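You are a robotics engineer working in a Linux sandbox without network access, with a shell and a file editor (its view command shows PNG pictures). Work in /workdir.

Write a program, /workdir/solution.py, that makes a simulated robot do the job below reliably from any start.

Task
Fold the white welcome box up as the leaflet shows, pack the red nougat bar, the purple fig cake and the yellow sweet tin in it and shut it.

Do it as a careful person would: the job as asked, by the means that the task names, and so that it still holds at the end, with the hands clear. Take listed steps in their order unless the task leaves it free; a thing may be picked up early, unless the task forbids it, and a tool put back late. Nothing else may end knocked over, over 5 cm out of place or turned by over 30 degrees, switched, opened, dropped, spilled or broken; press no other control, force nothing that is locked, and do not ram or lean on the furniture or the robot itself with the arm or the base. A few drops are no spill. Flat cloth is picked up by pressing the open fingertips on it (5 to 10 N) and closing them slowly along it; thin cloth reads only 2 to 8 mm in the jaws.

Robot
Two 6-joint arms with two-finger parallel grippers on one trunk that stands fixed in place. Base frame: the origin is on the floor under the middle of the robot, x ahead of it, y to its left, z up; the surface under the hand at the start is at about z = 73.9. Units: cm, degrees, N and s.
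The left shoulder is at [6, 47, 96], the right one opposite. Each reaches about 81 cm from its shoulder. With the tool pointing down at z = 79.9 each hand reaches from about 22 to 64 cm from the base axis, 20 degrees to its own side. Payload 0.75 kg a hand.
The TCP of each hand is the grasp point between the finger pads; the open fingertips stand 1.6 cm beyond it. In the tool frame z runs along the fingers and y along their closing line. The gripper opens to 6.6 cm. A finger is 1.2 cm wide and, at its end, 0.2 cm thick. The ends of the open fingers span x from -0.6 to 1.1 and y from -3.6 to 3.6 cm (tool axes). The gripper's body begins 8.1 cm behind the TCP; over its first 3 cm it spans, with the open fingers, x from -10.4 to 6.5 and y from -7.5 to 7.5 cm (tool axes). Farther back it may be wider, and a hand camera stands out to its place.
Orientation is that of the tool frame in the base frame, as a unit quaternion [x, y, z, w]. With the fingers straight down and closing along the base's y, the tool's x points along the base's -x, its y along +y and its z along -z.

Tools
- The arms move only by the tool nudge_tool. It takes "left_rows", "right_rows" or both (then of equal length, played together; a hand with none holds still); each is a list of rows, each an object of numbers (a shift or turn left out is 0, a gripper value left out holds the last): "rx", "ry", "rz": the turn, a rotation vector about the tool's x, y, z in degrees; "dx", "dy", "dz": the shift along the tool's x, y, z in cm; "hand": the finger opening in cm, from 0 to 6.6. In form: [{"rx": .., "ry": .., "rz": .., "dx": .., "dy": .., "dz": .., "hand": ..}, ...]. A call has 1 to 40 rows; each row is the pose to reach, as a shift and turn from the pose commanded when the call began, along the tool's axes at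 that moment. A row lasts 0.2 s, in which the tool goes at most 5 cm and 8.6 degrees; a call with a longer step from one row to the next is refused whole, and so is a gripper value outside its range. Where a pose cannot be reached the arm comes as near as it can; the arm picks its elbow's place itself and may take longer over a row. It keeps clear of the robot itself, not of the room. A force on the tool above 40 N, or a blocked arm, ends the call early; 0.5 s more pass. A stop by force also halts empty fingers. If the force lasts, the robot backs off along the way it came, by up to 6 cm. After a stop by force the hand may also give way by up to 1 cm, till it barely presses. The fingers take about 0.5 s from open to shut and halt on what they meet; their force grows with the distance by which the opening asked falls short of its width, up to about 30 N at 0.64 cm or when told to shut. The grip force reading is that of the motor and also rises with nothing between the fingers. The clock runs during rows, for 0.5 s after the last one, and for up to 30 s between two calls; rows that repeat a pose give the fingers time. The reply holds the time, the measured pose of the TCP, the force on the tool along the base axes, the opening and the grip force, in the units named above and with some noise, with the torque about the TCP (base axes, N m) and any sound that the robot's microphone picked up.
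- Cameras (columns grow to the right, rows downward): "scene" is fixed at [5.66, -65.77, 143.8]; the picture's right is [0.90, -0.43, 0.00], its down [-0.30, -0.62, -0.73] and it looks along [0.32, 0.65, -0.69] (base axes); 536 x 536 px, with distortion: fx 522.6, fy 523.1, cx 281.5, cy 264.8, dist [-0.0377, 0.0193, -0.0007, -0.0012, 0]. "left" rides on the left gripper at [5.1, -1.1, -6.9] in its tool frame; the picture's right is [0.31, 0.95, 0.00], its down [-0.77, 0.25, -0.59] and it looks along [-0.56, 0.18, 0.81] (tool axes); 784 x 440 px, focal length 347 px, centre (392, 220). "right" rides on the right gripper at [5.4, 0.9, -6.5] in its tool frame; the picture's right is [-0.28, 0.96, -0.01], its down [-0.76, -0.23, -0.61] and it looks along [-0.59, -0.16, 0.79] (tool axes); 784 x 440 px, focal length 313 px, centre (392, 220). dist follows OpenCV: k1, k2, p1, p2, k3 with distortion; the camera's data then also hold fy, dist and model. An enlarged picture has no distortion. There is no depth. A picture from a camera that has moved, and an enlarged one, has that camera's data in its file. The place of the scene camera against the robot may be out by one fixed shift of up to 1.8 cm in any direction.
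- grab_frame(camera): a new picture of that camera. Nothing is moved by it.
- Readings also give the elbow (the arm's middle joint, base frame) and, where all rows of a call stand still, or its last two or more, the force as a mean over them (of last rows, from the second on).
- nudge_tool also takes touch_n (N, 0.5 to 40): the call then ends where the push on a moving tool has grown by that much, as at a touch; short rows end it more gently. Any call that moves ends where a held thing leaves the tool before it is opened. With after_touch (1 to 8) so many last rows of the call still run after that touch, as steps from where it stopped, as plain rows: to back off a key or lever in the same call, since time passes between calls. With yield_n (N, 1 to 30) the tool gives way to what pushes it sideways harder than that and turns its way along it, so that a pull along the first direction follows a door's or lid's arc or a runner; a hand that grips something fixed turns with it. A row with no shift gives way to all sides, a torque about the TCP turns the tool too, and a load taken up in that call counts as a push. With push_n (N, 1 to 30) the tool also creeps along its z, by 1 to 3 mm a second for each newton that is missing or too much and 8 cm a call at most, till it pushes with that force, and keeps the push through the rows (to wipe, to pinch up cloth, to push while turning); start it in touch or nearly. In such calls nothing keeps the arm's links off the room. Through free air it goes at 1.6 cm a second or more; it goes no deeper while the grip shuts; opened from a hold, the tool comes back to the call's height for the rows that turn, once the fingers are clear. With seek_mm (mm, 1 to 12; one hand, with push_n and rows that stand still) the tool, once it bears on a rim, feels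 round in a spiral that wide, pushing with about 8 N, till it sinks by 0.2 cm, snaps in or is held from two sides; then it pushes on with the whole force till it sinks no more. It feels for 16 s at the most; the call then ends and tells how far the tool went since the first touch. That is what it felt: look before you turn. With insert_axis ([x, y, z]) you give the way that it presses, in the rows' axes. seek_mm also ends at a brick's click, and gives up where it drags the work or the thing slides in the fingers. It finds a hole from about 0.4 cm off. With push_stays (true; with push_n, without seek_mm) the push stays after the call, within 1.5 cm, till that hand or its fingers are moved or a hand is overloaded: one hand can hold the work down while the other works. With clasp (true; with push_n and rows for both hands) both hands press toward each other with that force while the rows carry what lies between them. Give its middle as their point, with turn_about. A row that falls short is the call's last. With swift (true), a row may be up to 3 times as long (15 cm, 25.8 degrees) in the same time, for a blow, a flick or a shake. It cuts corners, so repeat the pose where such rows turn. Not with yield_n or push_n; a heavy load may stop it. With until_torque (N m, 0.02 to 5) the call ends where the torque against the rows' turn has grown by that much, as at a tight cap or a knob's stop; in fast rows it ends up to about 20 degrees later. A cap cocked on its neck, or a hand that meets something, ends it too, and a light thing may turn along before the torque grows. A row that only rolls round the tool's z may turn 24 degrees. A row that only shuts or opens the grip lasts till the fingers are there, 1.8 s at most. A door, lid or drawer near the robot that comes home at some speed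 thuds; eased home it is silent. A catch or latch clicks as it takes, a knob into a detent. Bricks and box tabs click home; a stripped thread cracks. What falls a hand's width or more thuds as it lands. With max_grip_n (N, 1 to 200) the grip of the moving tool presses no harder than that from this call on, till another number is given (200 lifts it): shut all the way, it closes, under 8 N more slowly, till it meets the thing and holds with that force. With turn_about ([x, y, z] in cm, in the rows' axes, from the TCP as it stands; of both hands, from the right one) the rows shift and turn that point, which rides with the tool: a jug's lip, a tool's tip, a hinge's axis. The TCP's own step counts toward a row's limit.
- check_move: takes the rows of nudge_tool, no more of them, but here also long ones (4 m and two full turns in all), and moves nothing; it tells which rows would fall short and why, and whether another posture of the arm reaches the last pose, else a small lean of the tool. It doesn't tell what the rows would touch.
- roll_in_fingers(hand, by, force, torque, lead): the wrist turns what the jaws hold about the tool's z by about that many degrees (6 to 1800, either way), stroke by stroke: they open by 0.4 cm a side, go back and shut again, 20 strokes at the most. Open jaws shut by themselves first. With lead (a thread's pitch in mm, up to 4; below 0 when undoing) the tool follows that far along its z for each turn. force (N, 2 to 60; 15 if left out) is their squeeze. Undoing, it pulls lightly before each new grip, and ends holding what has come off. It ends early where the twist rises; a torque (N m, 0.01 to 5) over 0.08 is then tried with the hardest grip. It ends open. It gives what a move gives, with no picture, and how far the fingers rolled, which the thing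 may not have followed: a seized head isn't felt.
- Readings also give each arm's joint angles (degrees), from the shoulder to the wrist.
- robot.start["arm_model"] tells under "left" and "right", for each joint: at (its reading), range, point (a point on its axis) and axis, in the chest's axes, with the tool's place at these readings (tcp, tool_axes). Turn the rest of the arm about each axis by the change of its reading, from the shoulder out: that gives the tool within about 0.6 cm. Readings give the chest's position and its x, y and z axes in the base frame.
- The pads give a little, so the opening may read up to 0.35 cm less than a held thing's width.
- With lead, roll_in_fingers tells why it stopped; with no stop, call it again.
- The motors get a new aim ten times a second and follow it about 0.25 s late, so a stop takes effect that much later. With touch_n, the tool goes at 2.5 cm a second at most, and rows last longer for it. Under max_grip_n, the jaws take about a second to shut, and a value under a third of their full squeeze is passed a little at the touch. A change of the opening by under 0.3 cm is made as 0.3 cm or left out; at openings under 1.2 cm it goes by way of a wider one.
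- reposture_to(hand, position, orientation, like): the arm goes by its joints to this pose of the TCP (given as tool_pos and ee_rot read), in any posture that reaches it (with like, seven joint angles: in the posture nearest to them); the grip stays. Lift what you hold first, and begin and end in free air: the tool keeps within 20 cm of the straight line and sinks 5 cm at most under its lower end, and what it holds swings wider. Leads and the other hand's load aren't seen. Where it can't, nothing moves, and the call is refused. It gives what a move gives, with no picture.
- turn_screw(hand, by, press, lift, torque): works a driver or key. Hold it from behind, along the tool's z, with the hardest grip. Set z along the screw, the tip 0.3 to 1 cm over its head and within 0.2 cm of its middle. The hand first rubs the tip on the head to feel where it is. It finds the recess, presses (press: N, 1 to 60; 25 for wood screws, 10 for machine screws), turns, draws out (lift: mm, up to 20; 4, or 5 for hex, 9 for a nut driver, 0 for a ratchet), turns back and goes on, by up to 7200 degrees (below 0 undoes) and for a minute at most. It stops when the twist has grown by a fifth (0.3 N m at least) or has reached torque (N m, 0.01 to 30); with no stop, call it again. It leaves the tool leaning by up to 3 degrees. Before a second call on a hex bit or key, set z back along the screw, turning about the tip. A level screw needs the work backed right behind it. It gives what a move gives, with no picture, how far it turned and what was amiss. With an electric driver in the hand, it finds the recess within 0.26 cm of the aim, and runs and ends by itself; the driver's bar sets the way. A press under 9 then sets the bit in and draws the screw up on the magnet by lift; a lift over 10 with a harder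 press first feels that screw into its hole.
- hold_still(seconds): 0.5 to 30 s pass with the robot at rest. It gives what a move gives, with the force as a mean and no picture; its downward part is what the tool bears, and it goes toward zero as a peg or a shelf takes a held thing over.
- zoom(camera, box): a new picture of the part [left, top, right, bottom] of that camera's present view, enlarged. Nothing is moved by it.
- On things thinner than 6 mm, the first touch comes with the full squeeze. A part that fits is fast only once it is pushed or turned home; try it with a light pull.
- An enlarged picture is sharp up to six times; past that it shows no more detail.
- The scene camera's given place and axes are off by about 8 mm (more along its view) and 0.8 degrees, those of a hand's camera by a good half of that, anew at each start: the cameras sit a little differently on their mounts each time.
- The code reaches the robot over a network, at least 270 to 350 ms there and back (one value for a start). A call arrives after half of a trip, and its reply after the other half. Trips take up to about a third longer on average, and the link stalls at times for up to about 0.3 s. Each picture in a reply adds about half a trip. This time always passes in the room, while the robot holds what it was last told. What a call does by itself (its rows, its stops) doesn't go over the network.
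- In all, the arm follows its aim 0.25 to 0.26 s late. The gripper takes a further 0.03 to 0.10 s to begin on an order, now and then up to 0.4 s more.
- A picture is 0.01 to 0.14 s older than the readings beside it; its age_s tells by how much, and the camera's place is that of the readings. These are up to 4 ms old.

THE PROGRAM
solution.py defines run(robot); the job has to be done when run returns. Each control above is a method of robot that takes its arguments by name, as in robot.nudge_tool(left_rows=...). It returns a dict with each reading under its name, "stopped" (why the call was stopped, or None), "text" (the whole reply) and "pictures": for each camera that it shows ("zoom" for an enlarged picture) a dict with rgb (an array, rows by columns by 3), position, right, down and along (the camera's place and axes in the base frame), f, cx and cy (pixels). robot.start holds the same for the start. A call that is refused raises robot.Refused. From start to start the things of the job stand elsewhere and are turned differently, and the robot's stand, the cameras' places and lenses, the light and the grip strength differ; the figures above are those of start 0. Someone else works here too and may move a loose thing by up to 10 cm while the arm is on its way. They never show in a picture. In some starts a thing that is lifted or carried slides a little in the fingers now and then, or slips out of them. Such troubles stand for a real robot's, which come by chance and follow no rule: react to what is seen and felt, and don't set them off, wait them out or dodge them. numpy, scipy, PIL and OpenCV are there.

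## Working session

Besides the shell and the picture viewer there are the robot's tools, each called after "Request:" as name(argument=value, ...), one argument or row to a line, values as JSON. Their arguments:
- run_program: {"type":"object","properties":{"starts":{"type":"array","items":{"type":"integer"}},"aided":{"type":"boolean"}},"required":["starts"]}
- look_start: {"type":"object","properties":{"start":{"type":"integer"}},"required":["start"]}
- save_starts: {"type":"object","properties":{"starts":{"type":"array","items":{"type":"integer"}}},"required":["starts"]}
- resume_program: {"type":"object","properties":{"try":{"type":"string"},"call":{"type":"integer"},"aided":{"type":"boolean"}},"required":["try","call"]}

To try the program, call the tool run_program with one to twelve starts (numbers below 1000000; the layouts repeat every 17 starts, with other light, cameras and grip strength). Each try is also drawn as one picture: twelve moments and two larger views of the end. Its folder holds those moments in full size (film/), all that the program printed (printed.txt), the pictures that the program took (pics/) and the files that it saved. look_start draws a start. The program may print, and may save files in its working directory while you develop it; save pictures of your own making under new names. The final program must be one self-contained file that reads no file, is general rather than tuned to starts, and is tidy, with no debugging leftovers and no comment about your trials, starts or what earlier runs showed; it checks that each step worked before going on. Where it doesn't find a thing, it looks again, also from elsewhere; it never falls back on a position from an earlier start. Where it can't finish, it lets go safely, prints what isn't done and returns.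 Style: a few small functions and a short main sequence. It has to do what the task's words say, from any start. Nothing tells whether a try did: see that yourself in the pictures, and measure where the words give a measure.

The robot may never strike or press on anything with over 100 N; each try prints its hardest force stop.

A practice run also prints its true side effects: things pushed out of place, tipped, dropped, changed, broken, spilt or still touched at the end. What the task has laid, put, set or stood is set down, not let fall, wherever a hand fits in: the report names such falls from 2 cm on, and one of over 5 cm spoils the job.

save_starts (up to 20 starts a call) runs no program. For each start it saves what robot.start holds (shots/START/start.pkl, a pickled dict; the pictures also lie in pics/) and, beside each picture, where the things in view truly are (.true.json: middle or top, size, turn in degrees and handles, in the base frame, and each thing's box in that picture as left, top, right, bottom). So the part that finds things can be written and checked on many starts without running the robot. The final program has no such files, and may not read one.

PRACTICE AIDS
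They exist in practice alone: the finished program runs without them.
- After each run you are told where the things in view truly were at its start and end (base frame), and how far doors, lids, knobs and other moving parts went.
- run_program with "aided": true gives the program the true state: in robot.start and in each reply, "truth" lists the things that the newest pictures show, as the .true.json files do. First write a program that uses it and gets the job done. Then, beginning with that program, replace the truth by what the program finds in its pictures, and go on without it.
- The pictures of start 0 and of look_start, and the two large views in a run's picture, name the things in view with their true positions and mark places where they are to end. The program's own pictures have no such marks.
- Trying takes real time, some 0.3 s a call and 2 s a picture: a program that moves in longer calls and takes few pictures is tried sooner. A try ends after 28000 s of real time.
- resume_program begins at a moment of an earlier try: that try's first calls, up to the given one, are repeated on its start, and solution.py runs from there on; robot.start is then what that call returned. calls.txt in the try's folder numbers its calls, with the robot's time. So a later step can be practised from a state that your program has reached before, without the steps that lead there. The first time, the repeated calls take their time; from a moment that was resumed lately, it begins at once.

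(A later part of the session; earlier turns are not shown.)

```bash
cd /workdir && cat src/a_geom.py src/b_arm.py src/c_box.py
```

```text
"""Fold the welcome box, pack the three sweets and shut it.  Units: cm, degrees, N."""
import re
from contextlib import suppress
from itertools import product

import cv2
import numpy as np
from scipy.optimize import least_squares
from scipy.spatial.transform import Rotation

HANDS = ('left', 'right')
UP = np.array([0, 0, 1.])
inv, norm = np.linalg.inv, np.linalg.norm


class Failed(Exception):
    """A step could not be done."""


class Stopped(Failed):
    """A move was cut short."""


# ---------------------------------------------------------------- geometry

def pose(R=np.eye(3), p=(0, 0, 0)):
    T = np.eye(4)
    T[:3, :3], T[:3, 3] = R, p
    return T


def rot(x=0., y=0., z=0.):
    """Rotation matrix of a rotation vector."""
    return cv2.Rodrigues(np.radians([x, y, z]).astype(float))[0]


def rotvec(R):
    return np.degrees(Rotation.from_matrix(R[:3, :3]).as_rotvec())


def twist(x):
    """Pose of a rotation vector and a shift."""
    return pose(rot(*x[:3]), x[3:6])


def unit(v):
    return np.asarray(v, float) / norm(v)


def sin(a):
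    return np.sin(np.radians(a))


def cos(a):
    return np.cos(np.radians(a))


def atan2(y, x):
    return np.degrees(np.arctan2(y, x))


def acos(x):
    return np.degrees(np.arccos(np.clip(x, -1, 1)))


def wrap(a, period=360):
    return (a + period / 2) % period - period / 2


def apply(T, points):
    return np.asarray(points, float) @ T[:3, :3].T + T[:3, 3]


def shifted(T, by):
    return pose(T[:3, :3], T[:3, 3] + by)


def blend(A, B, t):
    turn = rotvec(A[:3, :3].T @ B[:3, :3])
    return pose(A[:3, :3] @ rot(*t * turn), A[:3, 3] + t * (B[:3, 3] - A[:3, 3]))


def aim(along, camera):
    """Tool orientation with the fingers along one direction and the camera toward another."""
    z = unit(along)
    x = unit(np.asarray(camera) - z * np.dot(camera, z))
    return np.c_[x, np.cross(z, x), z]


# ---------------------------------------------------------------- arms

UPPER_ARM, FOREARM, WRIST_TO_TCP = np.array([5.955, 0, 30]), 30., 19.974
LINK_TO_TOOL = np.array([[0, 0, 1.], [0, 1, 0], [-1, 0, 0]])
TIP = np.array([0.25, 0, 1.6])                  # middle of the fingertips in the tool frame
OPEN = 6.6
COMPLIANCE = np.array([1.0, 0.2, 0.22, 0.7, 1.3, 4.])       # degrees per N m, joint by joint
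HAND_CORNERS = [(x, side * y, z) for x, y, z in ((-2.4, 7.5, -9), (1.4, 7.5, -9), (-2.4, 7.5, -11.3), (1.4, 7.5, -11.3),
                                                 (-11, 3.2, -11), (6.5, 2.3, -7.5), (6.5, 2.3, -11.5)) for side in (-1, 1)]


def clears_trunk(T):
    """Whether a low hand keeps off the robot's own stand."""
    return apply(T, HAND_CORNERS)[:, 0].min() > 18.3


def chain(q):
    """Joint axes, points on them and the tool pose, all relative to the shoulder."""
    upper = rot(z=q[0]) @ rot(y=q[1])
    fore = upper @ rot(y=q[2] - 90) @ rot(x=q[3])
    hand = fore @ rot(y=q[4]) @ rot(x=q[5])
    elbow = upper @ UPPER_ARM
    wrist = elbow + FOREARM * fore[:, 0]
    axes = np.array([UP, upper[:, 1], upper[:, 1], fore[:, 0], fore[:, 1], hand[:, 0]])
    points = np.array([0 * UP, 0 * UP, elbow, wrist, wrist, wrist])
    return axes, points, pose(hand @ LINK_TO_TOOL, wrist + WRIST_TO_TCP * hand[:, 0])


def other_wrist(q):
    """The joint angles that give the same pose with the wrist bent the other way."""
    return np.r_[q[:3], wrap(q[3] + 180), -q[4], wrap(q[5] + 180)]


def solve_joints(T, near=np.zeros(6)):
    """Elbow-up joint angles for a tool pose relative to the shoulder."""
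    w = T[:3, 3] - WRIST_TO_TCP * T[:3, 2]
    a, b, d = norm(UPPER_ARM), FOREARM, norm(w)
    crank = atan2(UPPER_ARM[0], UPPER_ARM[2])
    waist = atan2(w[1], w[0])
    shoulder = acos(w[2] / d) - acos((a * a + d * d - b * b) / (2 * a * d)) - crank
    elbow = 180 - acos((a * a + b * b - d * d) / (2 * a * b)) + crank
    M = (rot(z=waist) @ rot(y=shoulder + elbow - 90)).T @ T[:3, :3] @ LINK_TO_TOOL.T
    q = np.array([waist, shoulder, elbow, atan2(M[1, 0], -M[2, 0]), acos(M[0, 0]), atan2(M[0, 1], M[0, 2])])
    return q if abs(wrap(q[3] - near[3])) <= 90 else other_wrist(q)


def servo_offsets(q, push):
    """What to add to an aim against weight and a wanted push, and the joints' dead bands."""
    axes, points, tool = chain(q)
    elbow, wrist = points[2], points[3]

    def torque(at, force, joints):
        return np.sum(np.cross(at - points, force) * axes, 1) * (np.arange(6) < joints) / 100

    weight = (torque(0.68 * elbow, -7.75 * UP, 2) + torque(0.38 * elbow + 0.62 * wrist, -7.15 * UP, 3)
              + torque(wrist + tool[:3, :3] @ [-1, 0, 8.5], -8.35 * UP, 6))
    load = torque(apply(tool, TIP), push, 6)
    sag = weight * [0, 0.139, 0.135, 0.5, 0.4, 0]
    band = np.array([0.03, 0.105 * abs(weight[1] - load[1]), 0.36, 0.15, 0.15, 0.05])
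    return COMPLIANCE * load - sag, band


class Key:
    """A key frame of a hand: fingertip pose, opening, force to press with, cm per row and, if set, the joints."""

    def __init__(self, T, grip=None, push=(0, 0, 0), speed=None, q=None):
        self.T, self.grip, self.push, self.speed, self.q = T, grip, np.asarray(push, float), speed, q


class Arm:
    """One arm: its readings, its calibration and the pose last commanded."""

    def __init__(self, name, start):
        model = start['arm_model'][name]
        self.name = name
        self.shoulder = np.round(np.add(start['chest position'], model['point'][1]), 1)
        self.limits = np.delete(model['range'], 2, 0)
        self.errors = np.zeros(15)              # joint zeros, shoulder shift, tool turn and shift
        self.tip = TIP.copy()
        self.read(start)
        self.mount = inv(self.tool) @ camera_pose(start['pictures'][name])
        self.command, self.direction = self.tool, np.zeros(6)
        self.goal, self.grip, self.push = self.q, self.width, np.zeros(3)

    def read(self, reply):
        self.tool = pose(Rotation.from_quat(reply[self.name + '_ee_rot']).as_matrix(),
                         reply[self.name + '_tool_pos'])
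        roll = reply[self.name + '_joint angles'][4] * (-1 if self.name == 'left' else 1)      # the left reads mirrored
        self.q = solve_joints(shifted(self.tool, -self.shoulder), [0, 0, 0, roll])
        self.width = reply[self.name + '_grip_width']

    def true_tool(self, q, errors=None):
        e = self.errors if errors is None else errors
        return shifted(chain(q + e[:6])[2] @ twist(e[9:]), self.shoulder + e[6:9])

    def tip_pose(self, q=None):
        return self.true_tool(self.q if q is None else q) @ pose(p=self.tip)

    def camera(self):
        return self.true_tool(self.q) @ self.mount

    @property
    def target(self):
        return self.tip_pose(self.goal)

    @property
    def lag(self):
        return (self.tip_pose() - self.target)[:3, 3]

    def joints_for(self, T, near=np.zeros(6)):
        e = self.errors
        tool = shifted(T @ pose(p=-self.tip) @ inv(twist(e[9:])), -self.shoulder - e[6:9])
        return solve_joints(tool, near) - e[:6]

    def room(self, q):
        """How far the joints are from their limits and the arm from being stretched out."""
        return min((q - self.limits[:, 0]).min(), (self.limits[:, 1] - q).min(), q[2] - 14)

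    def posture_for(self, poses):
        """The joint angles at the first pose from which the arm follows the others best, and the room left."""
        def room(q):
            least = 12 if q[4] > 0 else 7        # a wrist bent downward is preferred
            for T in poses:
                q = self.joints_for(T, q)
                least = min(least, self.room(q) + np.sign(q[4]) / 10)
            return least

        q = self.joints_for(poses[0])
        return max(((k, room(k)) for k in (q, other_wrist(q))), key=lambda option: option[1])

    def reaches(self, *poses):
        return self.posture_for(poses)[1] > 4

    def way(self, state, key, n):
        """n rows of (joints, push, opening) from such a state to a key frame."""
        (q, push, grip), start, rows = state, self.tip_pose(state[0]), []
        for t in np.arange(1, n + 1) / n:
            T = blend(start, key.T, t)
            if key.q is None:
                q = self.joints_for(T, q)
            else:
                q = self.slide_to(state[0] + t * (key.q - state[0]), T[:3, 3])
            rows.append((q, push + t * (key.push - push), grip if key.grip is None else grip + t * (key.grip - grip)))
        return rows

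    def slide_to(self, q, point):
        """Bring the fingertips to a point with the wrist held stiff."""
        for _ in range(4):
            axes, points, tool = chain(q)
            J = np.radians(np.cross(axes[:3], tool[:3, 3] - points[:3])).T
            q = q + np.r_[np.linalg.solve(J.T @ J + 1e-3 * np.eye(3), J.T @ (point - self.tip_pose(q)[:3, 3])), 0, 0, 0]
        return q

    def rows_needed(self, state, key, speed):
        probe = [state[0]] + [q for q, _, _ in self.way(state, key, 4)]
        steps = [(inv(self.tip_pose(a)) @ self.tip_pose(b), abs(b - a).max()) for a, b in zip(probe, probe[1:])]
        return int(0.99 + 4 * max(max(norm(D[:3, 3]) / speed, norm(rotvec(D)) / min(7, 2 + 3 * speed), turn / 12, 0.1)
                                  for D, turn in steps))

    def aim_at(self, q, push):
        """The pose to command so that the soft joints come to rest at q."""
        self.direction = np.clip(self.direction + (q - self.goal) / 0.1, -1, 1)
        self.goal, self.push = q, push
        offset, band = servo_offsets(q, push)
        return shifted(chain(q + offset + band * self.direction)[2], self.shoulder)


class Rig:
    """Both arms and the cameras."""

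    def __init__(self, robot):
        self.robot, self.clicks, self.carrying = robot, 0, False
        self.arms = {h: Arm(h, robot.start) for h in HANDS}
        for arm in self.arms.values():
            self.anchor(arm, arm.tool)

    def read(self, reply):
        self.reply = reply  # DEV
        self.clicks += ''.join(re.findall('heard.*', reply['text'])).count('click')
        for arm in self.arms.values():
            arm.read(reply)

    def anchor(self, arm, T):
        """Command a pose outright, so that later shifts count from a known one."""
        try:
            self.read(self.robot.reposture_to(hand=arm.name, position=T[:3, 3].tolist(),
                                              orientation=Rotation.from_matrix(T[:3, :3]).as_quat().tolist()))
            arm.command, arm.anchored = T, True
        except self.robot.Refused:
            arm.command, arm.anchored = arm.tool, False

    def view(self, hand):
        arm, picture = self.arms[hand], self.robot.grab_frame(camera=hand)['pictures'][hand]
        arm.q = solve_joints(shifted(camera_pose(picture) @ inv(arm.mount), -arm.shoulder), arm.q)
        keep(hand, picture, arm.camera())  # DEV
        return View(picture, arm.camera())

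    def move(self, speed=2., rest=1, options={}, **keys):
        """Take the fingertips through key frames in straight lines, the hands in step."""
        keys = {h: [k if isinstance(k, Key) else Key(k) for k in (ks if isinstance(ks, list) else [ks])]
                for h, ks in keys.items()}
        plan = {h: [(self.arms[h].goal, self.arms[h].push, self.arms[h].grip)] for h in keys}
        for i in range(max(map(len, keys.values()))):
            now = {h: ks[min(i, len(ks) - 1)] for h, ks in keys.items()}
            n = max(self.arms[h].rows_needed(plan[h][-1], key, key.speed or speed) for h, key in now.items())
            for h, key in now.items():
                plan[h] += self.arms[h].way(plan[h][-1], key, n)
        for h in keys:
            if min(self.arms[h].room(q) for q, _, _ in plan[h][1:]) < 1.5:
                raise Stopped(f'the {h} arm cannot reach a pose')
        self.send({h: [(self.arms[h].aim_at(q, push), grip) for q, push, grip in rows[1:] + rows[-1:] * rest]
                   for h, rows in plan.items()}, options)

    def travel(self, hand, poses, grip, height):
        """Go up to a height, across and down to the first of some poses, in a posture that suits them all."""
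        arm = self.arms[hand]
        start, end = (shifted(T, max(height - T[2, 3], 0) * UP) for T in (arm.target, poses[0]))
        q = arm.posture_for([end, blend(end, poses[0], 0.5), *poses])[0]
        self.move(**{hand: [start, Key(end, grip, speed=4, q=q), poses[0]]})
        servo(arm)  # DEV

    def send(self, rows, options={}):
        """Play rows of (commanded pose, opening)."""
        hands, played, last = list(rows), [], [self.arms[h].command for h in rows]
        for row in zip(*rows.values()):
            steps = [inv(A) @ B for A, (B, _) in zip(last, row)]
            n = 1 + int(max(max(norm(D[:3, 3]) / 4.9, norm(rotvec(D)) / 7.8) for D in steps))
            played += [[(blend(A, B, (i + 1) / n), grip) for A, (B, grip) in zip(last, row)] for i in range(n)]
            last = [T for T, _ in row]
        while played:
            played = played[self.play(hands, played[:40], options):]

    def play(self, hands, rows, options):
        """One call with as many of the rows as fit into it; returns how many of them are done."""
        arms, call = [self.arms[h] for h in hands], {h + '_rows': [] for h in hands}
        for row in rows:
            steps = [inv(arm.command) @ T for arm, (T, _) in zip(arms, row)]
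            if max(norm(rotvec(D)) for D in steps) > 80:
                break
            for h, D, (_, grip) in zip(hands, steps, row):
                values = map(float, [*D[:3, 3], *rotvec(D), np.clip(grip, 0, OPEN)])
                call[h + '_rows'].append(dict(zip(('dx', 'dy', 'dz', 'rx', 'ry', 'rz', 'hand'), values)))
        reply = self.robot.nudge_tool(**call, **options)
        self.read(reply)
        reason = reply['stopped']
        if reason and (self.carrying or 'left the tool' not in reason):
            for arm in self.arms.values():
                self.anchor(arm, arm.aim_at(arm.q, np.zeros(3)))
            raise Stopped(reason)
        done = int(re.search(r'row (\d+)', reason)[1]) if reason else len(call[hands[0] + '_rows'])
        for arm, (T, grip) in zip(arms, rows[done - 1]):
            arm.command, arm.grip = T, grip
        for arm in self.arms.values():
            if any(key.startswith(arm.name + ' hand out of reach') for key in reply):
                log('   !! out of reach', arm.name, [v for k, v in reply.items() if 'out of reach' in k])  # DEV
                self.anchor(arm, arm.aim_at(arm.q, np.zeros(3)))
            elif reason or (arm in arms and not arm.anchored):
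                self.anchor(arm, arm.command)
        return done


# ---------------------------------------------------------------- the box
# Box frame: origin in the middle of the floor's card, y toward the front wall, z up.
# A name that ends in + or - tells on which side of x = 0 the panel lies.

HALF = 0.15                                     # half the thickness of the card


def cutting_pattern():
    """For each panel of the flat blank: its parent, a point on its crease, the crease's axis, its outline."""
    def both(half):
        return half + [(-x, y) for x, y in half[::-1]]

    panels = {
        'floor': (None, None, None, both([(8.15, -8.65), (8.15, 8.65)])),
        'front': ('floor', (0, 8.65), (1, 0), both([(8.17, 8.65), (8.32, 9.2), (8.32, 13.76)])),
        'top': ('front', (0, 13.76), (1, 0), both([(7.9, 13.76), (7.86, 14.45)])),
        'inner': ('top', (0, 14.45), (1, 0), both([(7.86, 14.45), (7.55, 19.23), (6.2, 19.23), (6.03, 19.54),
                                                   (2.92, 19.54), (2.76, 19.23)])),
        'back': ('floor', (0, -8.65), (-1, 0), both([(8.2, -13.75), (8.2, -8.65)])),
        'lid': ('back', (0, -13.75), (-1, 0), both([(7.87, -30.05), (7.87, -13.75)])),
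        'flap': ('lid', (0, -30.05), (-1, 0), both([(6.13, -34.32), (7.31, -30.05)]))}
    outlines = {
        'side': [(8.15, -8.33), (13.3, -8.33), (13.3, 8.33), (8.15, 8.33)],
        'front ear': [(13.1, 8.33), (13.1, 12.3), (12.1, 14.29), (8.52, 14.29), (8.52, 8.33)],
        'back ear': [(8.53, -8.33), (8.53, -13.99), (12.12, -13.99), (13.12, -11.98), (13.12, -8.33)],
        'wing': [(7.68, -29.3), (7.91, -29.27), (12.11, -27.62), (12.11, -18.94), (11.33, -17.29),
                 (10.44, -16.01), (9.52, -15.02), (8.65, -14.43), (7.68, -14.29)]}
    for s, n in ((1, '+'), (-1, '-')):
        creases = {'side': ('floor', (s * 8.15, 0), (0, -s)), 'front ear': ('side' + n, (0, 8.33), (1, 0)),
                   'back ear': ('side' + n, (0, -8.33), (-1, 0)), 'wing': ('lid', (s * 7.68, 0), (0, -s))}
        for name, outline in outlines.items():
            panels[name + n] = (*creases[name], [(s * x, y) for x, y in outline][::s])
    return panels


PANELS = cutting_pattern()
NAMES = list(PANELS)
SLOTS = [[(x - 1.84, 7.82), (x - 1.84, 8.29), (x + 1.84, 8.29), (x + 1.84, 7.82)] for x in (-4.5, 4.5)]


def panel_frames(folds):
    """The poses that take each panel from the flat blank to its place, given the creases' angles."""
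    frames = {'floor': np.eye(4)}
    for name, (parent, point, axis, _) in list(PANELS.items())[1:]:
        R, p = rot(*folds.get(name, 0) * np.array(axis)), np.array([*point, 0.])
        frames[name] = frames[parent] @ pose(R, p - R @ p)
    return np.array([frames[name] for name in NAMES])


def within_outline(outline, points):
    A = np.array(outline)
    B, x, y = np.roll(A, -1, 0), points[:, :1], points[:, 1:2]
    slope = (B[:, 0] - A[:, 0]) / (B[:, 1] - A[:, 1] + 1e-12)
    return (((A[:, 1] > y) != (B[:, 1] > y)) & (x < A[:, 0] + slope * (y - A[:, 1]))).sum(1) % 2 == 1


def panel_edges(spacing=0.3):
    """Points on the edges of both faces: their panels, whether on a crease, places, tangents and outward normals."""
    found = []
    loops = [(i, PANELS[name][3]) for i, name in enumerate(NAMES)] + [(0, slot) for slot in SLOTS]
    for panel, loop in loops:
        for a, b in zip(np.array(loop), np.roll(loop, -1, 0)):
            n, (tx, ty) = round(norm(b - a) / spacing), unit(b - a)
            points = a + np.outer((np.arange(n) + 0.5) / max(n, 1), b - a)
            beyond = points + 0.08 * np.array([ty, -tx])
            creased = np.any([within_outline(p[3], beyond) for p in PANELS.values()], 0) & (loop not in SLOTS)
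            found += [(panel, creased[i], *points[i], z, tx, ty, 0, ty, -tx, 0)
                      for i in range(n) for z in (HALF, -HALF) if i % 2 or not creased[i]]
    found = np.array(found)
    return found[:, 0].astype(int), found[:, 1] > 0, found[:, 2:5], found[:, 5:8], found[:, 8:]


EDGE_PANEL, EDGE_CREASED, EDGE_POINT, EDGE_TANGENT, EDGE_NORMAL = panel_edges()


def edge_points(frames, which=slice(None), offset=0):
    F = frames[EDGE_PANEL[which]]
    return np.einsum('nij,nj->ni', F[:, :3, :3], EDGE_POINT[which] + offset) + F[:, :3, 3]


def edges_in_sight(frames, eye):
    """Indices of the edge points that face the eye and that no panel hides; a crease counts only on the box's outline."""
    points = edge_points(frames, offset=0.4 * EDGE_CREASED[:, None] * EDGE_NORMAL)
    facing = np.sum(frames[EDGE_PANEL, :3, 2] * (eye - points), 1) * np.sign(EDGE_POINT[:, 2])
    which = np.flatnonzero(facing > 0.1 * norm(eye - points, axis=1))
    for i, name in enumerate(NAMES):
        for z in (HALF, -HALF):
            p, e = apply(inv(frames[i]), points[which]), apply(inv(frames[i]), eye)
            t = (z - p[:, 2]) / (e[2] - p[:, 2] + 1e-9)
            k = np.flatnonzero(((t > 0.002) | EDGE_CREASED[which]) & (t < 1) & (EDGE_PANEL[which] != i))
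            which = np.delete(which, k[within_outline(PANELS[name][3], p[k] + t[k, None] * (e - p[k]))])
    return which


class Box:
    """Where the box is believed to be and how far its creases are folded."""

    def __init__(self, T):
        self.T, self.folds = T, dict.fromkeys(NAMES[1:], 0.)

    def level(self, z):
        return self.T[2, 3] + z

    def panel(self, name, folds={}):
        return self.T @ panel_frames({**self.folds, **folds})[NAMES.index(name)]

    def crease(self, name, along, folds={}):
        """A frame on a panel's crease, x pointing along the panel as it lay flat."""
        parent, point, (x, y), _ = PANELS[name]
        return self.panel(parent, folds) @ pose(rot(z=atan2(x, -y)), [*(point + along * np.abs([x, y])), 0])
```

```bash
cd /workdir && sed -n 1,260p src/f_fold.py
```

```text
# ---------------------------------------------------------------- handling the box

OWN_SIDE = {'left': 1, 'right': -1}


def withdraw(rig, box, hand, away=20, height=17):
    """Take a hand up and back to where its camera overlooks the box."""
    side, (x, y) = OWN_SIDE[hand], box.T[:2, 3]
    if hand == 'right' and box.folds['front'] > 80 and box.folds['lid'] < 80:
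        away += 14                              # the lid is next
    T = pose(aim(-UP, [0, side, 0]), [min(x, 36 - 3 * side), side * max(side * y + away, 3), box.level(height)])
    rig.travel(hand, [T], OPEN, box.level(8))


def look(rig, box, hands, *loose):
    """Bring the box up to date from the cameras of some hands, if need be from other places."""
    for place in ((20, 17), (16, 25), (28, 22)):
        for hand in hands:
            withdraw(rig, box, hand, *place)
        if track(box, [rig.view(hand) for hand in hands], loose):
            return
    raise Failed('the box cannot be made out')


def let_go(rig):
    """Ease the fingers open and draw both hands back."""
    for hand, arm in rig.arms.items():
        T, arm.grip = arm.tip_pose(), arm.width
        keys = [Key(T @ pose(p=[0, 0, -back]), min(arm.width + wider, OPEN), speed=back / 2)
                for back, wider in ((0.4, 0.5), (1.2, 2), (7, 2))]
        with suppress(Stopped):
            rig.move(options={'max_grip_n': 200}, **{hand: keys})


def repeat(rig, stroke, check, tries, what):
    """Do a stroke until the check after it passes."""
    for _ in range(tries):
        try:
            stroke()
        except Stopped:
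            log('   !! STOPPED', traceback.format_exc().split('in stroke')[-1][:150], repr(sys.exc_info()[1])[:90])  # DEV
            let_go(rig)
        if check():
            return
    raise Failed(what)


def pinning(box, hand, y, lean=0., toward=0.):
    """Pose of a hand with its open fingertips on the box's middle line, leaning toward its shoulder."""
    way = unit([-toward, OWN_SIDE[hand], 0])
    return pose(aim(-UP - lean * way, way), apply(box.T, [0, y, HALF + 0.5 * lean]))


def pin(rig, hand, T, force=14):
    """Hold the box down at a pose; returns that pose at the height where the fingertips met the card."""
    rig.travel(hand, [shifted(T, UP), T], OPEN, T[2, 3] + 9)
    rig.move(speed=0.4, **{hand: [Key(T, push=-f * UP) for f in (0, 4, force)]})
    return shifted(T, (rig.arms[hand].tip_pose() - T)[2, 3] * UP)


def feel_card(rig, box, hand):
    """Press on the card to learn how far the fingertips truly stand out."""
    arm, T = rig.arms[hand], pinning(box, hand, 10 * OWN_SIDE[hand])
    pin(rig, hand, T)
    for _ in range(3):
        log('~feel', hand, round(arm.tip_pose()[2, 3] - T[2, 3], 2))  # DEV
        arm.tip[2] += arm.tip_pose()[2, 3] - T[2, 3]
        rig.move(speed=0.4, **{hand: Key(T, push=-14 * UP)})
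    rig.move(speed=0.5, **{hand: [T, shifted(T, UP)]})


def slide(rig, box, pins, way):
    """Drag the box under the fingertips of one hand or both through some poses."""
    force, keys = 18 - 4.5 * len(pins), {}
    for hand, T in pins.items():
        T = pin(rig, hand, T, force)
        points = [apply(B @ inv(box.T), T[:3, 3]) for B in [box.T] + way]
        keys[hand] = [Key(pose(T[:3, :3], p), push=force * (0.32 * unit(b - a) - UP))
                      for a, b in zip(points, points[1:]) for p in (a, b)]
    rig.move(speed=1, **keys)
    rig.move(**{hand: [shifted(rig.arms[hand].tip_pose(), z * UP) for z in (0, 1)] for hand in pins})
    log('~drag', list(pins), way[-1][:2, 3])  # DEV
    box.T = way[-1]
    look(rig, box, list(pins))


def place(rig, box, x, y):
    """Slide the box to a place; as long as its front lies flat, a second hand also turns it square."""
    goal = pose(p=[x, y, box.level(0)])
    for _ in range(6):
        off, askew = (goal - box.T)[:3, 3], norm(rotvec(box.T)) > 4 and box.folds['front'] < 10
        if abs(off[0]) < 1 and abs(off[1]) < 2 and not askew:
            return
        helpers = [pinning(box, 'left', 16, lean, 0.4) for lean in (0.35, 0.6)]
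        helpers = [T for T in helpers if askew and rig.arms['left'].reaches(T, shifted(T, 9 * UP))]
        pins = [T for T in (pinning(box, 'right', at, 0.02 * (16 + at)) for at in (-16, -12, -8, -5)) if clears_trunk(T)]
        if helpers and pins:
            slide(rig, box, {'right': pins[0], 'left': helpers[0]},
                  [blend(box.T, shifted(goal, [0, 3, 0]), t / 4) for t in range(1, 5)] + [goal])
        else:
            slide(rig, box, {'right': pinning(box, 'right', -4)}, [shifted(box.T, off * (0.4 if askew else 1))])
    raise Failed('the box cannot be slid into place')


def take_side(rig, box, hand, along, lean, z):
    """Grip the near side from above, which also sets it upright."""
    side = OWN_SIDE[hand]
    T = box.T @ pose(aim([0, -lean * side, -1], [0, -side, 0]), [-8.15, along, z])
    rig.travel(hand, [shifted(T, -0.7 * box.T[:3, 0])], 4, box.level(9))
    rig.move(speed=0.3, rest=3, **{hand: Key(T, 0)})
    return T


def leave_side(rig, box, hand, back=6):
    eased = shifted(rig.arms[hand].tip_pose(), 0.2 * UP)
    T = shifted(eased, -0.7 * box.T[:3, 0])
    rig.move(**{hand: [eased, eased, Key(T, 4, speed=0.4), T @ pose(p=[0, 0, -back])]})


def take_front(rig, box, x, y):
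    """Grip the front wall with the left hand and slide the box to a place; returns the hand's key for a tipped box."""
    grip, goal = pose(aim([0.25, 0, -1], [-1, 0, 0]), [0, -0.5, 1.9]), pose(p=[x, y, box.level(0)])

    def held(tip, T=goal):
        return Key(T @ pose(rot(x=-tip), [0, 8.8, -HALF]) @ grip, 0, -4 * UP)

    first = held(0, box.T).T
    rig.travel('left', [first, held(0).T, held(15).T], 4, box.level(9))
    rig.move(speed=1, left=[Key(first, 0)] * 5 + [held(0)])
    box.T = goal
    return held


def leave_front(rig):
    T = rig.arms['left'].tip_pose()
    rig.move(left=[Key(T, 3)] * 3 + [shifted(T, 6 * UP)])


# ---------------------------------------------------------------- folding

def pinch(C, R, tilt, back, width, grip, force, z=HALF):
    """Key frame of a hand with one fingertip behind a crease and the other toward the panel's edge."""
    turned = rot(y=-tilt) @ R
    finger = [-back, 0, z + 0.5 * abs(R[2, 0]) + 0.15 * sin(tilt)]
    return Key(C @ pose(turned, finger + np.sign(turned[0, 1]) * turned[:, 1] * width / 2), grip, -force * UP)


def prise(rig, box, name, along, length, facing, press=16, lean=0., held=None):
    """Bend a low panel up: one finger presses behind the crease, the other takes the edge, and the hand rolls.

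    If the left hand holds the box, it first tips it, so that the edge comes to lie well up the finger."""
    arm, C, R = rig.arms['right'], box.crease(name, along), aim([0, lean, -1], [0, facing, 0])
    reach, top = length * cos(22 if held else box.folds[name]), 52
    back = min(OPEN - reach - 0.5, 0.9)
    least = (reach - 0.15) * (box.folds[name] > 11)     # keeps the fingertip out of the crease

    def key(tilt, grip, force, z=HALF):
        return pinch(C, R, tilt, back + 0.8 * bool(held), grip or back + reach - 0.3 * (tilt / 50) ** 2, grip or least, force, z)

    if held:
        ready = pinch(C, R, -20, 5.7 - length, OPEN, OPEN, 0, 2.6)
        rig.travel('right', [ready.T] + [key(tilt, 0, 0).T for tilt in (0, top / 2, top)], OPEN, box.level(8))
        rig.move(speed=1, left=held(11))
        rig.move(speed=0.4, rest=2, right=key(-20, length + 0.8, 0, 2.1))
        rig.move(speed=0.3, right=[key(-1.5, back + reach, force) for force in (2, 5, press)],
                 left=[held(tip) for tip in (7, 3, 0)])
    else:
        wide = min(back + reach + 0.7, OPEN)
        rig.travel('right', [key(tilt, wide, 0, 1).T for tilt in (0, top / 2, top)], wide, box.level(8))
        rig.move(speed=0.3, right=[key(-1.5, wide, force) for force in (0, 5, press)])
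    miss = (inv(C) @ (arm.tip_pose() - arm.target))[:3, 3]; peek(rig, 'right')  # DEV
    rig.move(rest=0, options={'max_grip_n': press / 2},
             right=[key(tilt, 0, press) for tilt in [-1.5] * 7 + [*np.linspace(0, top, 9)[1:]]])
    log('prise', name, miss, 'w', arm.width, rig.reply['right_grip_force'], peek(rig, 'right', name))  # DEV
    arm.grip = arm.width + 0.35
    eased = key(top, 0, 0).T
    rig.move(speed=1, rest=10, options={'max_grip_n': 200},
             right=[shifted(eased @ pose(p=[0, 0, -out]), 0.4 * out * UP) for out in (0, 0.5, 0.9)]
             + [key(top - 15, OPEN, 0, 1.3), key(0, OPEN, 0, 1.6)])


def overfold(rig, box, name, along, length, facing, top, roll=45):
    """Fold a raised panel far past upright: one fingertip holds the card down behind it while the hand rolls and shuts."""
    C, R, low = box.crease(name, along), aim(-UP, [0, facing, 0]), box.folds[name]
    back = min(OPEN - length * cos(low) - 0.6, 4.1 if roll > 40 else 5.7)

    def key(a, force, z=HALF):
        if a < 90 + roll:
            tilt = np.interp(a, [low, max(low + 15, 85), 90 + roll], [0, min(7 * back, 0.7 * roll), roll])
            width = length * sin(90 + tilt - a) + back * cos(tilt)
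        else:
            x, y = back + back * sin(roll) * cos(a), back * sin(roll) * sin(a)
            tilt, width = atan2(y, x), np.hypot(x, y)
        return pinch(C, R, tilt, back, min(width, OPEN), min(width, OPEN) - sin(a) * force / 100, force, z)

    rig.travel('right', [key(a, 0, 1).T for a in (0, 100, 135)], OPEN, box.level(8))
    rig.move(speed=0.3, right=[key(0, force) for force in (0, 5, 15)])
    rig.move(speed=0.5, rest=3, right=[key(a, 10 + a / 15) for a in np.linspace(low, top, 12)])
    log('over', name, top, peek(rig, 'right', name), rig.arms['right'].width, rig.reply['right_contact_force'])  # DEV
    rig.move(speed=0.5, right=[key(a, a / 15) for a in np.linspace(top, top / 2, 9)] + [key(0, 0, 1)])


def fold_side(rig, box, sign):
    """Prise a side up, first by its back ear, and overfold it until it stands."""
    side, ear = (name + ('+' if sign > 0 else '-') for name in ('side', 'back ear'))

    def stroke():
        if box.folds[side] > 30:
            place(rig, box, 35.6 - 1.4 * sign, -15.5)
            overfold(rig, box, side, 4.5, 5.15, -sign, 135 if box.folds[side] < 55 else 150)
            return
        place(rig, box, 35.5 - 2 * sign, -14)
        if box.folds[side] > 11:
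            prise(rig, box, side, -6, 5.15, -sign)
        elif box.folds[ear] > 14:
            prise(rig, box, side, -9.8, 5, -sign)
        else:
            prise(rig, box, ear, sign * 10.9, 5.66, sign, 14, 0.25 * sign)

    def stands():
        look(rig, box, ['right'], angles(side, 0, 95), angles(ear, -3, 75))
        return box.folds[side] > 73

    repeat(rig, stroke, stands, 14, 'a side does not stand up')


def fold_sides(rig, box):
    for sign in (1, -1):
        fold_side(rig, box, sign)


def tuck_ear(rig, box, hand, name):
    """Take an ear round its crease with one finger, the other behind the side, and nip the two together."""
    side = PANELS[name][0]
    C = box.crease(name, np.sign(PANELS[side][1][0]) * 11.4, {side: 86})

    def key(a, away=0):
        middle, down = rot(y=-a / 2) @ UP, [-0.27, -np.sign(C[2, 1]), 0]
        reach = 3.2 * sin(a / 2) - 1.2 - 0.15 * cos(a / 2) - away
        return Key(C @ pose(aim(down, -middle), reach * middle), 6.4 * cos(a / 2) + 0.2)

    rig.travel(hand, [key(-15, 1).T] + [key(a).T for a in (0, 60, 120, 180)], OPEN, box.level(9))
    rig.move(speed=1, rest=3, **{hand: [key(a) for a in np.linspace(-15, 164, 12)]})
    log('tuck', name, peek(rig, hand, name), rig.arms[hand].width, rig.reply[hand + '_grip_force'])  # DEV
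    rig.move(speed=1.5, **{hand: [key(a) for a in np.linspace(164, 60, 6)] + [shifted(key(60, 0.5).T, 4 * UP)]})


def fold_ear(rig, box, name, x, y):
    """One hand pins the blank while the other tucks an ear in."""
    hand, helper, at, lean = ('left', 'right', -17, 0.2) if 'front' in name else ('right', 'left', 13, 0.3)

    def stroke():
        place(rig, box, x, y)
        pin(rig, helper, pinning(box, helper, at, lean))
        tuck_ear(rig, box, hand, name)

    def tucked():
        look(rig, box, [helper, hand], angles(name, 0, 120))
        return box.folds[name] > 78
```

```bash
cd /workdir && sed -n 260,520p src/f_fold.py
```

```text
    repeat(rig, stroke, tucked, 4, 'an ear does not stay in')


def fold_ears(rig, box):
    for name, x, y in (('back ear-', 37, -13), ('front ear-', 37, -13), ('back ear+', 33.5, -9), ('front ear+', 33.5, -9)):
        fold_ear(rig, box, name, x, y)


def on_inner_wall(box, front, over, x, force, backed=True):
    """Key frame of the left hand with one fingertip on the inner wall and, if backed, the other behind the front wall."""
    def panel(front):
        top = min(0.8 * over, 84)
        return inv(box.T) @ box.panel('inner', {'front': front, 'top': top, 'inner': over - top})

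    point, tilt = [x, np.interp(over, [120, 160], [17.6, 19]), -0.2], min(35, 0.8 * (160 - over)) if backed else 45
    behind = np.interp(over, [65, 100], [11.5, 9])      # that finger stays clear until it is well below the wall's top
    width = backed * min((behind - apply(panel(90), point)[1]) / cos(tilt), OPEN)
    R = aim([0, -sin(tilt), -cos(tilt)], [-1, 0, 0])
    push = box.T[:3, :3] @ rot(x=min(front + over, 180)) @ UP
    return Key(box.T @ pose(R, apply(panel(front), point) + R[:, 1] * width / 2), width, force * push)


def raise_front(rig, box):
    """One hand lifts the box by a side; a finger of the other gets under the front wall, raises it and bends its top over."""
    C, R = box.crease('front', -5), rot(y=45) @ aim(-UP, [0, 1, 0])

    def under(a, radius=8.8):
        return C @ pose(R, rot(y=-a) @ [radius, 0, 0])

    steps = [(a, 0, 2) for a in (35, 50, 65, 80, 90)] + [(90, a, 5) for a in range(17, 86, 17)] + [(90, 45, 0), (65, 35, 0), (35, 25, 0)]
    keys = [on_inner_wall(box, front, over, -5, force, False) for front, over, force in steps]
    rig.travel('left', [under(2.5, 13), under(3), keys[9].T], 0, box.level(9))
    hold = take_side(rig, box, 'right', -1, 0.25, 2)
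    rig.move(speed=1, right=shifted(hold, 4.5 * UP))
    rig.move(speed=1, left=[under(3, 9.7), under(15, 9), under(25)], right=[shifted(hold, 4.5 * UP)] * 2 + [hold])
    rig.move(speed=1.2, left=keys, right=[Key(hold, push=key.push * [-1, -1, 0] - 5 * UP) for key in keys])
    leave_side(rig, box, 'right')


def hold_sides(rig, box):
    """Lay the right fingers across the back ears and draw them down and together, which sets both sides upright."""
    y = -2.6 - 2 * cos(box.folds['back ear+']) - 2 * cos(box.folds['back ear-'])
    closing = np.interp(min(box.folds['side+'], box.folds['side-']), [72, 79], [3.6, 2.6])
    keys = [Key(box.T @ pose(aim([0, cos(40), -sin(40)], UP), [0, y + t * (-2.1 - y), 4.4 - 1.2 * t]),
                OPEN - closing * t, -(3 + 15 * t) * UP) for t in np.linspace(0, 1, 10)]
    rig.travel('right', [shifted(keys[0].T, UP)], OPEN, box.level(9))
    rig.move(speed=0.3, right=keys)
    return keys[::-2]


def straighten_back_ears(rig, box):
    start, end = (box.T @ pose(aim([0, 0.2, -1], UP), [0, y, 1.3]) for y in (-13, -8.6))
    rig.travel('right', [start, end], OPEN, box.level(7))
    rig.move(speed=1, right=[end, end, start])


def press_tabs(rig, box, x=-1, meanwhile=None):
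    """Press on the top of the front wall with the right hand; the left keeps away unless it has something to do meanwhile."""
    T = box.T @ pose(aim([0.25, 0.1, -1], [-0.3, 1, 0]), [x, 8.2, 5.4])
    above, aside = shifted(T, UP), shifted(T, [0, -12, 2])
    if not meanwhile:
        withdraw(rig, box, 'left', 32)
    rig.travel('right', [aside, T], 0, box.level(7))
    rig.move(speed=0.3, rest=3, right=[Key(above, speed=2)] + [Key(T, push=-force * UP) for force in range(0, 29, 2)])
    st(rig, box, 'press')  # DEV
    if meanwhile:
        meanwhile()
        st(rig, box, 'let go')  # DEV
    rig.move(right=[Key(T, push=-12 * UP), T, above, aside])


def roll_front(rig, box):
    """Take the inner wall over the ears and down, squeeze the double wall shut and press its tabs into their slots."""
    def over(a):                                # the front wall must not bear on the ears while the inner one passes them
        return np.interp(a, [45, 80, 125, 160], [88, 85, 85, 89]), a, 5, min(3, (180 - a) / 20)

    def astride(y, z, grip, tilt=0):
        return Key(box.T @ pose(aim([0, -sin(tilt), -cos(tilt)], [-1, 0, 0]), [5, y, z]), grip)

    def work_tabs_in():
        for _ in range(3):
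            if rig.clicks == clicks:
                rig.move(left=[astride(8.3, 0.7, 1.4)] * 5 + [astride(8.3, 0.7, 0)] * 7)
                st(rig, box, 'work')  # DEV
        rig.move(rest=5, options={'max_grip_n': 200}, left=astride(8.2, 1, 3))

    hook, clicks = max(box.folds['top'] + box.folds['inner'], 32), rig.clicks
    if hook < 70:                               # the front wall is raised by its hook, else from behind
        steps = np.linspace([box.folds['front'] - 10, hook - 5, 5, 0], over(1.35 * hook), 5)
        keys = [on_inner_wall(box, *step) for step in [*steps, *map(over, np.linspace(1.35 * hook, 105, 8))]]
        keys.insert(0, Key(shifted(keys[0].T, [0, 2.5, 0]), keys[0].grip))
    else:
        keys = [astride(11, 4.7, OPEN, 35), astride(6, 5, OPEN, 35), on_inner_wall(box, 90, 105, 5, 0)]
    letting_go = hold_sides(rig, box)
    rig.travel('left', [key.T for key in keys[::3]] + [astride(8, 1, 0).T], keys[0].grip, box.level(12))
    rig.move(speed=1, left=keys)
    st(rig, box, 'roll')  # DEV
    rig.move(right=letting_go)                  # the sides must give, for the inner wall to pass between them
    st(rig, box, 'roll')  # DEV
    rig.move(speed=1, left=[on_inner_wall(box, *over(a)) for a in range(110, 161, 5)])
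    st(rig, box, 'rolled')  # DEV
    if rig.arms['left'].lag[2] > 1.2:
        raise Stopped('the inner wall is caught')
    for _ in range(6):                          # rocking the hand walks the tabs along the floor
        rig.move(rest=3, left=[astride(8.3, 0.7, 0, tilt) for tilt in (-3, -3, 1, 6, 11, 11, 5, 0)])
        st(rig, box, 'squeeze')  # DEV
        if rig.arms['left'].width < 1:
            break
    rig.move(options={'max_grip_n': 8}, left=astride(8.3, 0.7, 0))
    press_tabs(rig, box, -6, work_tabs_in)
    straighten_back_ears(rig, box)
    rig.move(left=astride(8.2, 8, 3))


ROLLED = dict.fromkeys(['front', 'top', 'inner', 'side+', 'side-', 'front ear+', 'front ear-'], 90)


def fold_front(rig, box):
    """Raise the front wall, roll the inner wall over the ears and press on it until its tabs have clicked."""
    clicks, flat = rig.clicks, {name: box.folds[name] for name in ROLLED}
    sprung = [{**flat, 'front': front, 'top': 0.6 * hook, 'inner': 0.4 * hook}
              for front in range(0, 66, 4) for hook in (range(30, 106, 12) if front > 35 else [0])]

    def locked():
        look(rig, box, HANDS, sprung + [ROLLED], angles('back ear+', 60, 100), angles('back ear-', 60, 100))
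        return box.folds['front'] > 80 and rig.clicks > clicks

    def stroke():
        if box.folds['top'] + box.folds['inner'] < 45:
            place(rig, box, 35, -11)
            raise_front(rig, box)
            look(rig, box, HANDS, sprung)
        if box.folds['front'] > 80:
            press_tabs(rig, box)
        elif box.folds['front'] > 35:
            place(rig, box, 35, -4)
            roll_front(rig, box)

    repeat(rig, stroke, locked, 7, 'the front wall does not lock')
    press_tabs(rig, box)
    box.folds.update(ROLLED)
    look(rig, box, HANDS)


def crease_lid_panel(rig, box, name, top, wanted):
    """Fold a wing or the flap in while the lid lies on the table and the left hand holds the box."""
    x, *crease = {'wing+': (32, -23, 4.43, -1), 'wing-': (40.5, -23, 4.43, 1), 'flap': (36, 0, 4.27, -1)}[name]

    def stroke():
        held = take_front(rig, box, x, -5)
        look(rig, box, ['right'])
        if box.folds[name] < 29:
            prise(rig, box, name, *crease, held=held)
            look(rig, box, ['right'], angles(name, 0, 54))
        if box.folds[name] >= 29:
            overfold(rig, box, name, *crease, top, 45 if top < 150 else 33)
        leave_front(rig)

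    def folded():
        look(rig, box, HANDS, angles(name, 0, 0.62 * top))
        return box.folds[name] >= wanted

    repeat(rig, stroke, folded, 6, 'the wings and the flap are not all folded in')


def crease_lid(rig, box):
    for name, top, wanted in (('wing+', 140, 65), ('flap', 106, 42), ('wing-', 140, 65), ('wing-', 176, 90), ('wing+', 176, 90)):
        crease_lid_panel(rig, box, name, top, wanted)


def behind_lid(box, a, beyond=0.):
    """Key frame of the right hand with its fingertips on the outside of the lid, which has been turned by an angle."""
    back, along = min(0.72 * a, 90), np.interp(a, [70, 125], [13, 10.5]) + beyond
    point = apply(box.panel('lid', {'back': back, 'lid': a - back}), [0, -13.75 - along, -0.5])
    return Key(pose(box.T[:3, :3] @ aim([0, np.interp(a, [50, 100], [1, 1.6]), -1], UP), point), OPEN)


RAISED = [{'back': back, 'lid': lid} for back in range(0, 52, 3) for lid in range(0, back + 4, 3)]
AJAR = [{'back': back, 'lid': lid} for back in range(48, 89, 5) for lid in range(20, back, 5)]


def raise_lid(rig, box):
    """Tip the box sideways so that the right hand gets under the lid, and bend the back wall and the lid up."""
    def stroke():
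        take_front(rig, box, 37, -1)
        leave_front(rig)
        look(rig, box, HANDS)
        T, edge = take_side(rig, box, 'left', -1, 0.65, 0.9), box.T @ pose(p=[8.3, 0, 0])
        tipped = edge @ pose(rot(y=20)) @ inv(edge) @ T
        rig.travel('right', [behind_lid(box, 4, 8).T] + [behind_lid(box, a).T for a in (5, 60, 115)], OPEN, box.level(8))
        rig.move(speed=1, left=tipped)
        rig.move(speed=1, right=[behind_lid(box, 4, 2), behind_lid(box, 16)],
                 left=[tipped, Key(shifted(T, -0.4 * UP), 0, -15 * UP)])
        rig.move(right=[behind_lid(box, a) for a in range(25, 116, 15)])
        log('lid up', peek(rig, 'left', 'back', 'lid'))  # DEV
        rig.move(right=[behind_lid(box, a) for a in range(100, 24, -15)] + [behind_lid(box, 25, 12)])
        leave_side(rig, box, 'left')

    def raised():
        look(rig, box, HANDS, RAISED)
        return box.folds['back'] + box.folds['lid'] > 27

    repeat(rig, stroke, raised, 3, 'the back wall and the lid are not raised')


def over_flap(box, lid, flap, down=0., inward=0.):
    """Key frame of the left hand with one fingertip on the lid and the other on its flap."""
    folds = {'back': 90, 'lid': lid, 'flap': flap}
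    a, b = apply(box.panel('lid', folds), [0, -26.7, -HALF]), apply(box.panel('flap', folds), [0, -33.25, -HALF])
    x, y = box.T[:3, 0], box.T[:3, 1]
    return Key(pose(aim(np.cross(b - a, x), -x), (a + b) / 2), norm(b - a) - inward / 15, -down * UP - inward * y)


def tuck_flap(rig, box):
    """The right hand backs the box while the left bends the flap in behind the front wall and presses the lid down."""
    backing = box.T @ pose(aim([0, 0.85, -1], UP), [0, -9.4, 3.6])
    on_top = box.T @ pose(aim([0, 0.08, -1], [-1, 0, 0]), [0, 6.8, 5.5])
    steps = ((69, 60, 3, 0), (69, 75, 3, 2), (70, 90, 3, 3), (71, 107, 3, 3), (78, 107, 4, 3))
    rig.travel('left', [over_flap(box, *a).T for a in ((60, 45), (69, 45), (78, 105), (90, 40))], OPEN, box.level(15))
    rig.move(speed=0.4, left=over_flap(box, 69, 48, 3))
    rig.move(right=[shifted(rig.arms['right'].target, [0, -2, 1.5]), shifted(backing, [0, -2, 4]),
                    shifted(backing, [0, -1.5, 0]), Key(backing, speed=0.5)])
    log('backed', peek(rig, 'left', 'back', 'lid', 'flap', 'wing+', 'wing-'))  # DEV
    rig.move(speed=0.6, left=[over_flap(box, *step) for step in steps],
             right=[Key(backing, push=0.7 * step[3] * box.T[:3, 1]) for step in steps])
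    log('tucked', peek(rig, 'left', 'back', 'lid', 'flap', 'wing+', 'wing-'))  # DEV
    rig.move(speed=0.5, right=backing,
             left=[over_flap(box, 79, 80, 4), over_flap(box, 83, 45, 6), Key(on_top, 5.4, -8 * UP), Key(on_top, 5.4, -14 * UP)])
    log('pressed', peek(rig, 'left', 'back', 'lid', 'flap', 'wing+', 'wing-'))  # DEV
    rig.move(speed=0.5, left=[on_top, shifted(on_top, 4 * UP)], right=shifted(backing, [0, -2, 2]))


def shut_lid(rig, box):
    """Bring the lid over, which slides its wings in between the sides, and tuck its flap in."""
    def stroke():
        start = box.folds['back'] + box.folds['lid'] - 12
        keys = [behind_lid(box, a) for a in np.linspace(start, max(start, 130), 8)]
        if start < 110:
            take_side(rig, box, 'left', 3, 0.85, 2.9)
        rig.travel('right', [behind_lid(box, start, 8 * (start < 70)).T] + [key.T for key in keys], OPEN, box.level(8))
        rig.move(right=keys)
        if start < 110:
            leave_side(rig, box, 'left', 12)
        rig.move(speed=1, right=[behind_lid(box, a) for a in (140, 150, 158)])
        log('leaning', peek(rig, 'left', 'back', 'lid', 'flap', 'wing+', 'wing-'), (rig.arms['right'].tip_pose() - rig.arms['right'].target)[:3, 3])  # DEV
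        if rig.arms['right'].lag[2] > 1.5:
            raise Stopped('the lid is caught')
        tuck_flap(rig, box)

    def shut():
        look(rig, box, HANDS, RAISED + AJAR + [{'back': 88, 'lid': 94, 'flap': 86}])
        return box.folds['back'] + box.folds['lid'] > 177

    look(rig, box, HANDS, RAISED)
    repeat(rig, stroke, shut, 3, 'the lid does not stay shut')
```

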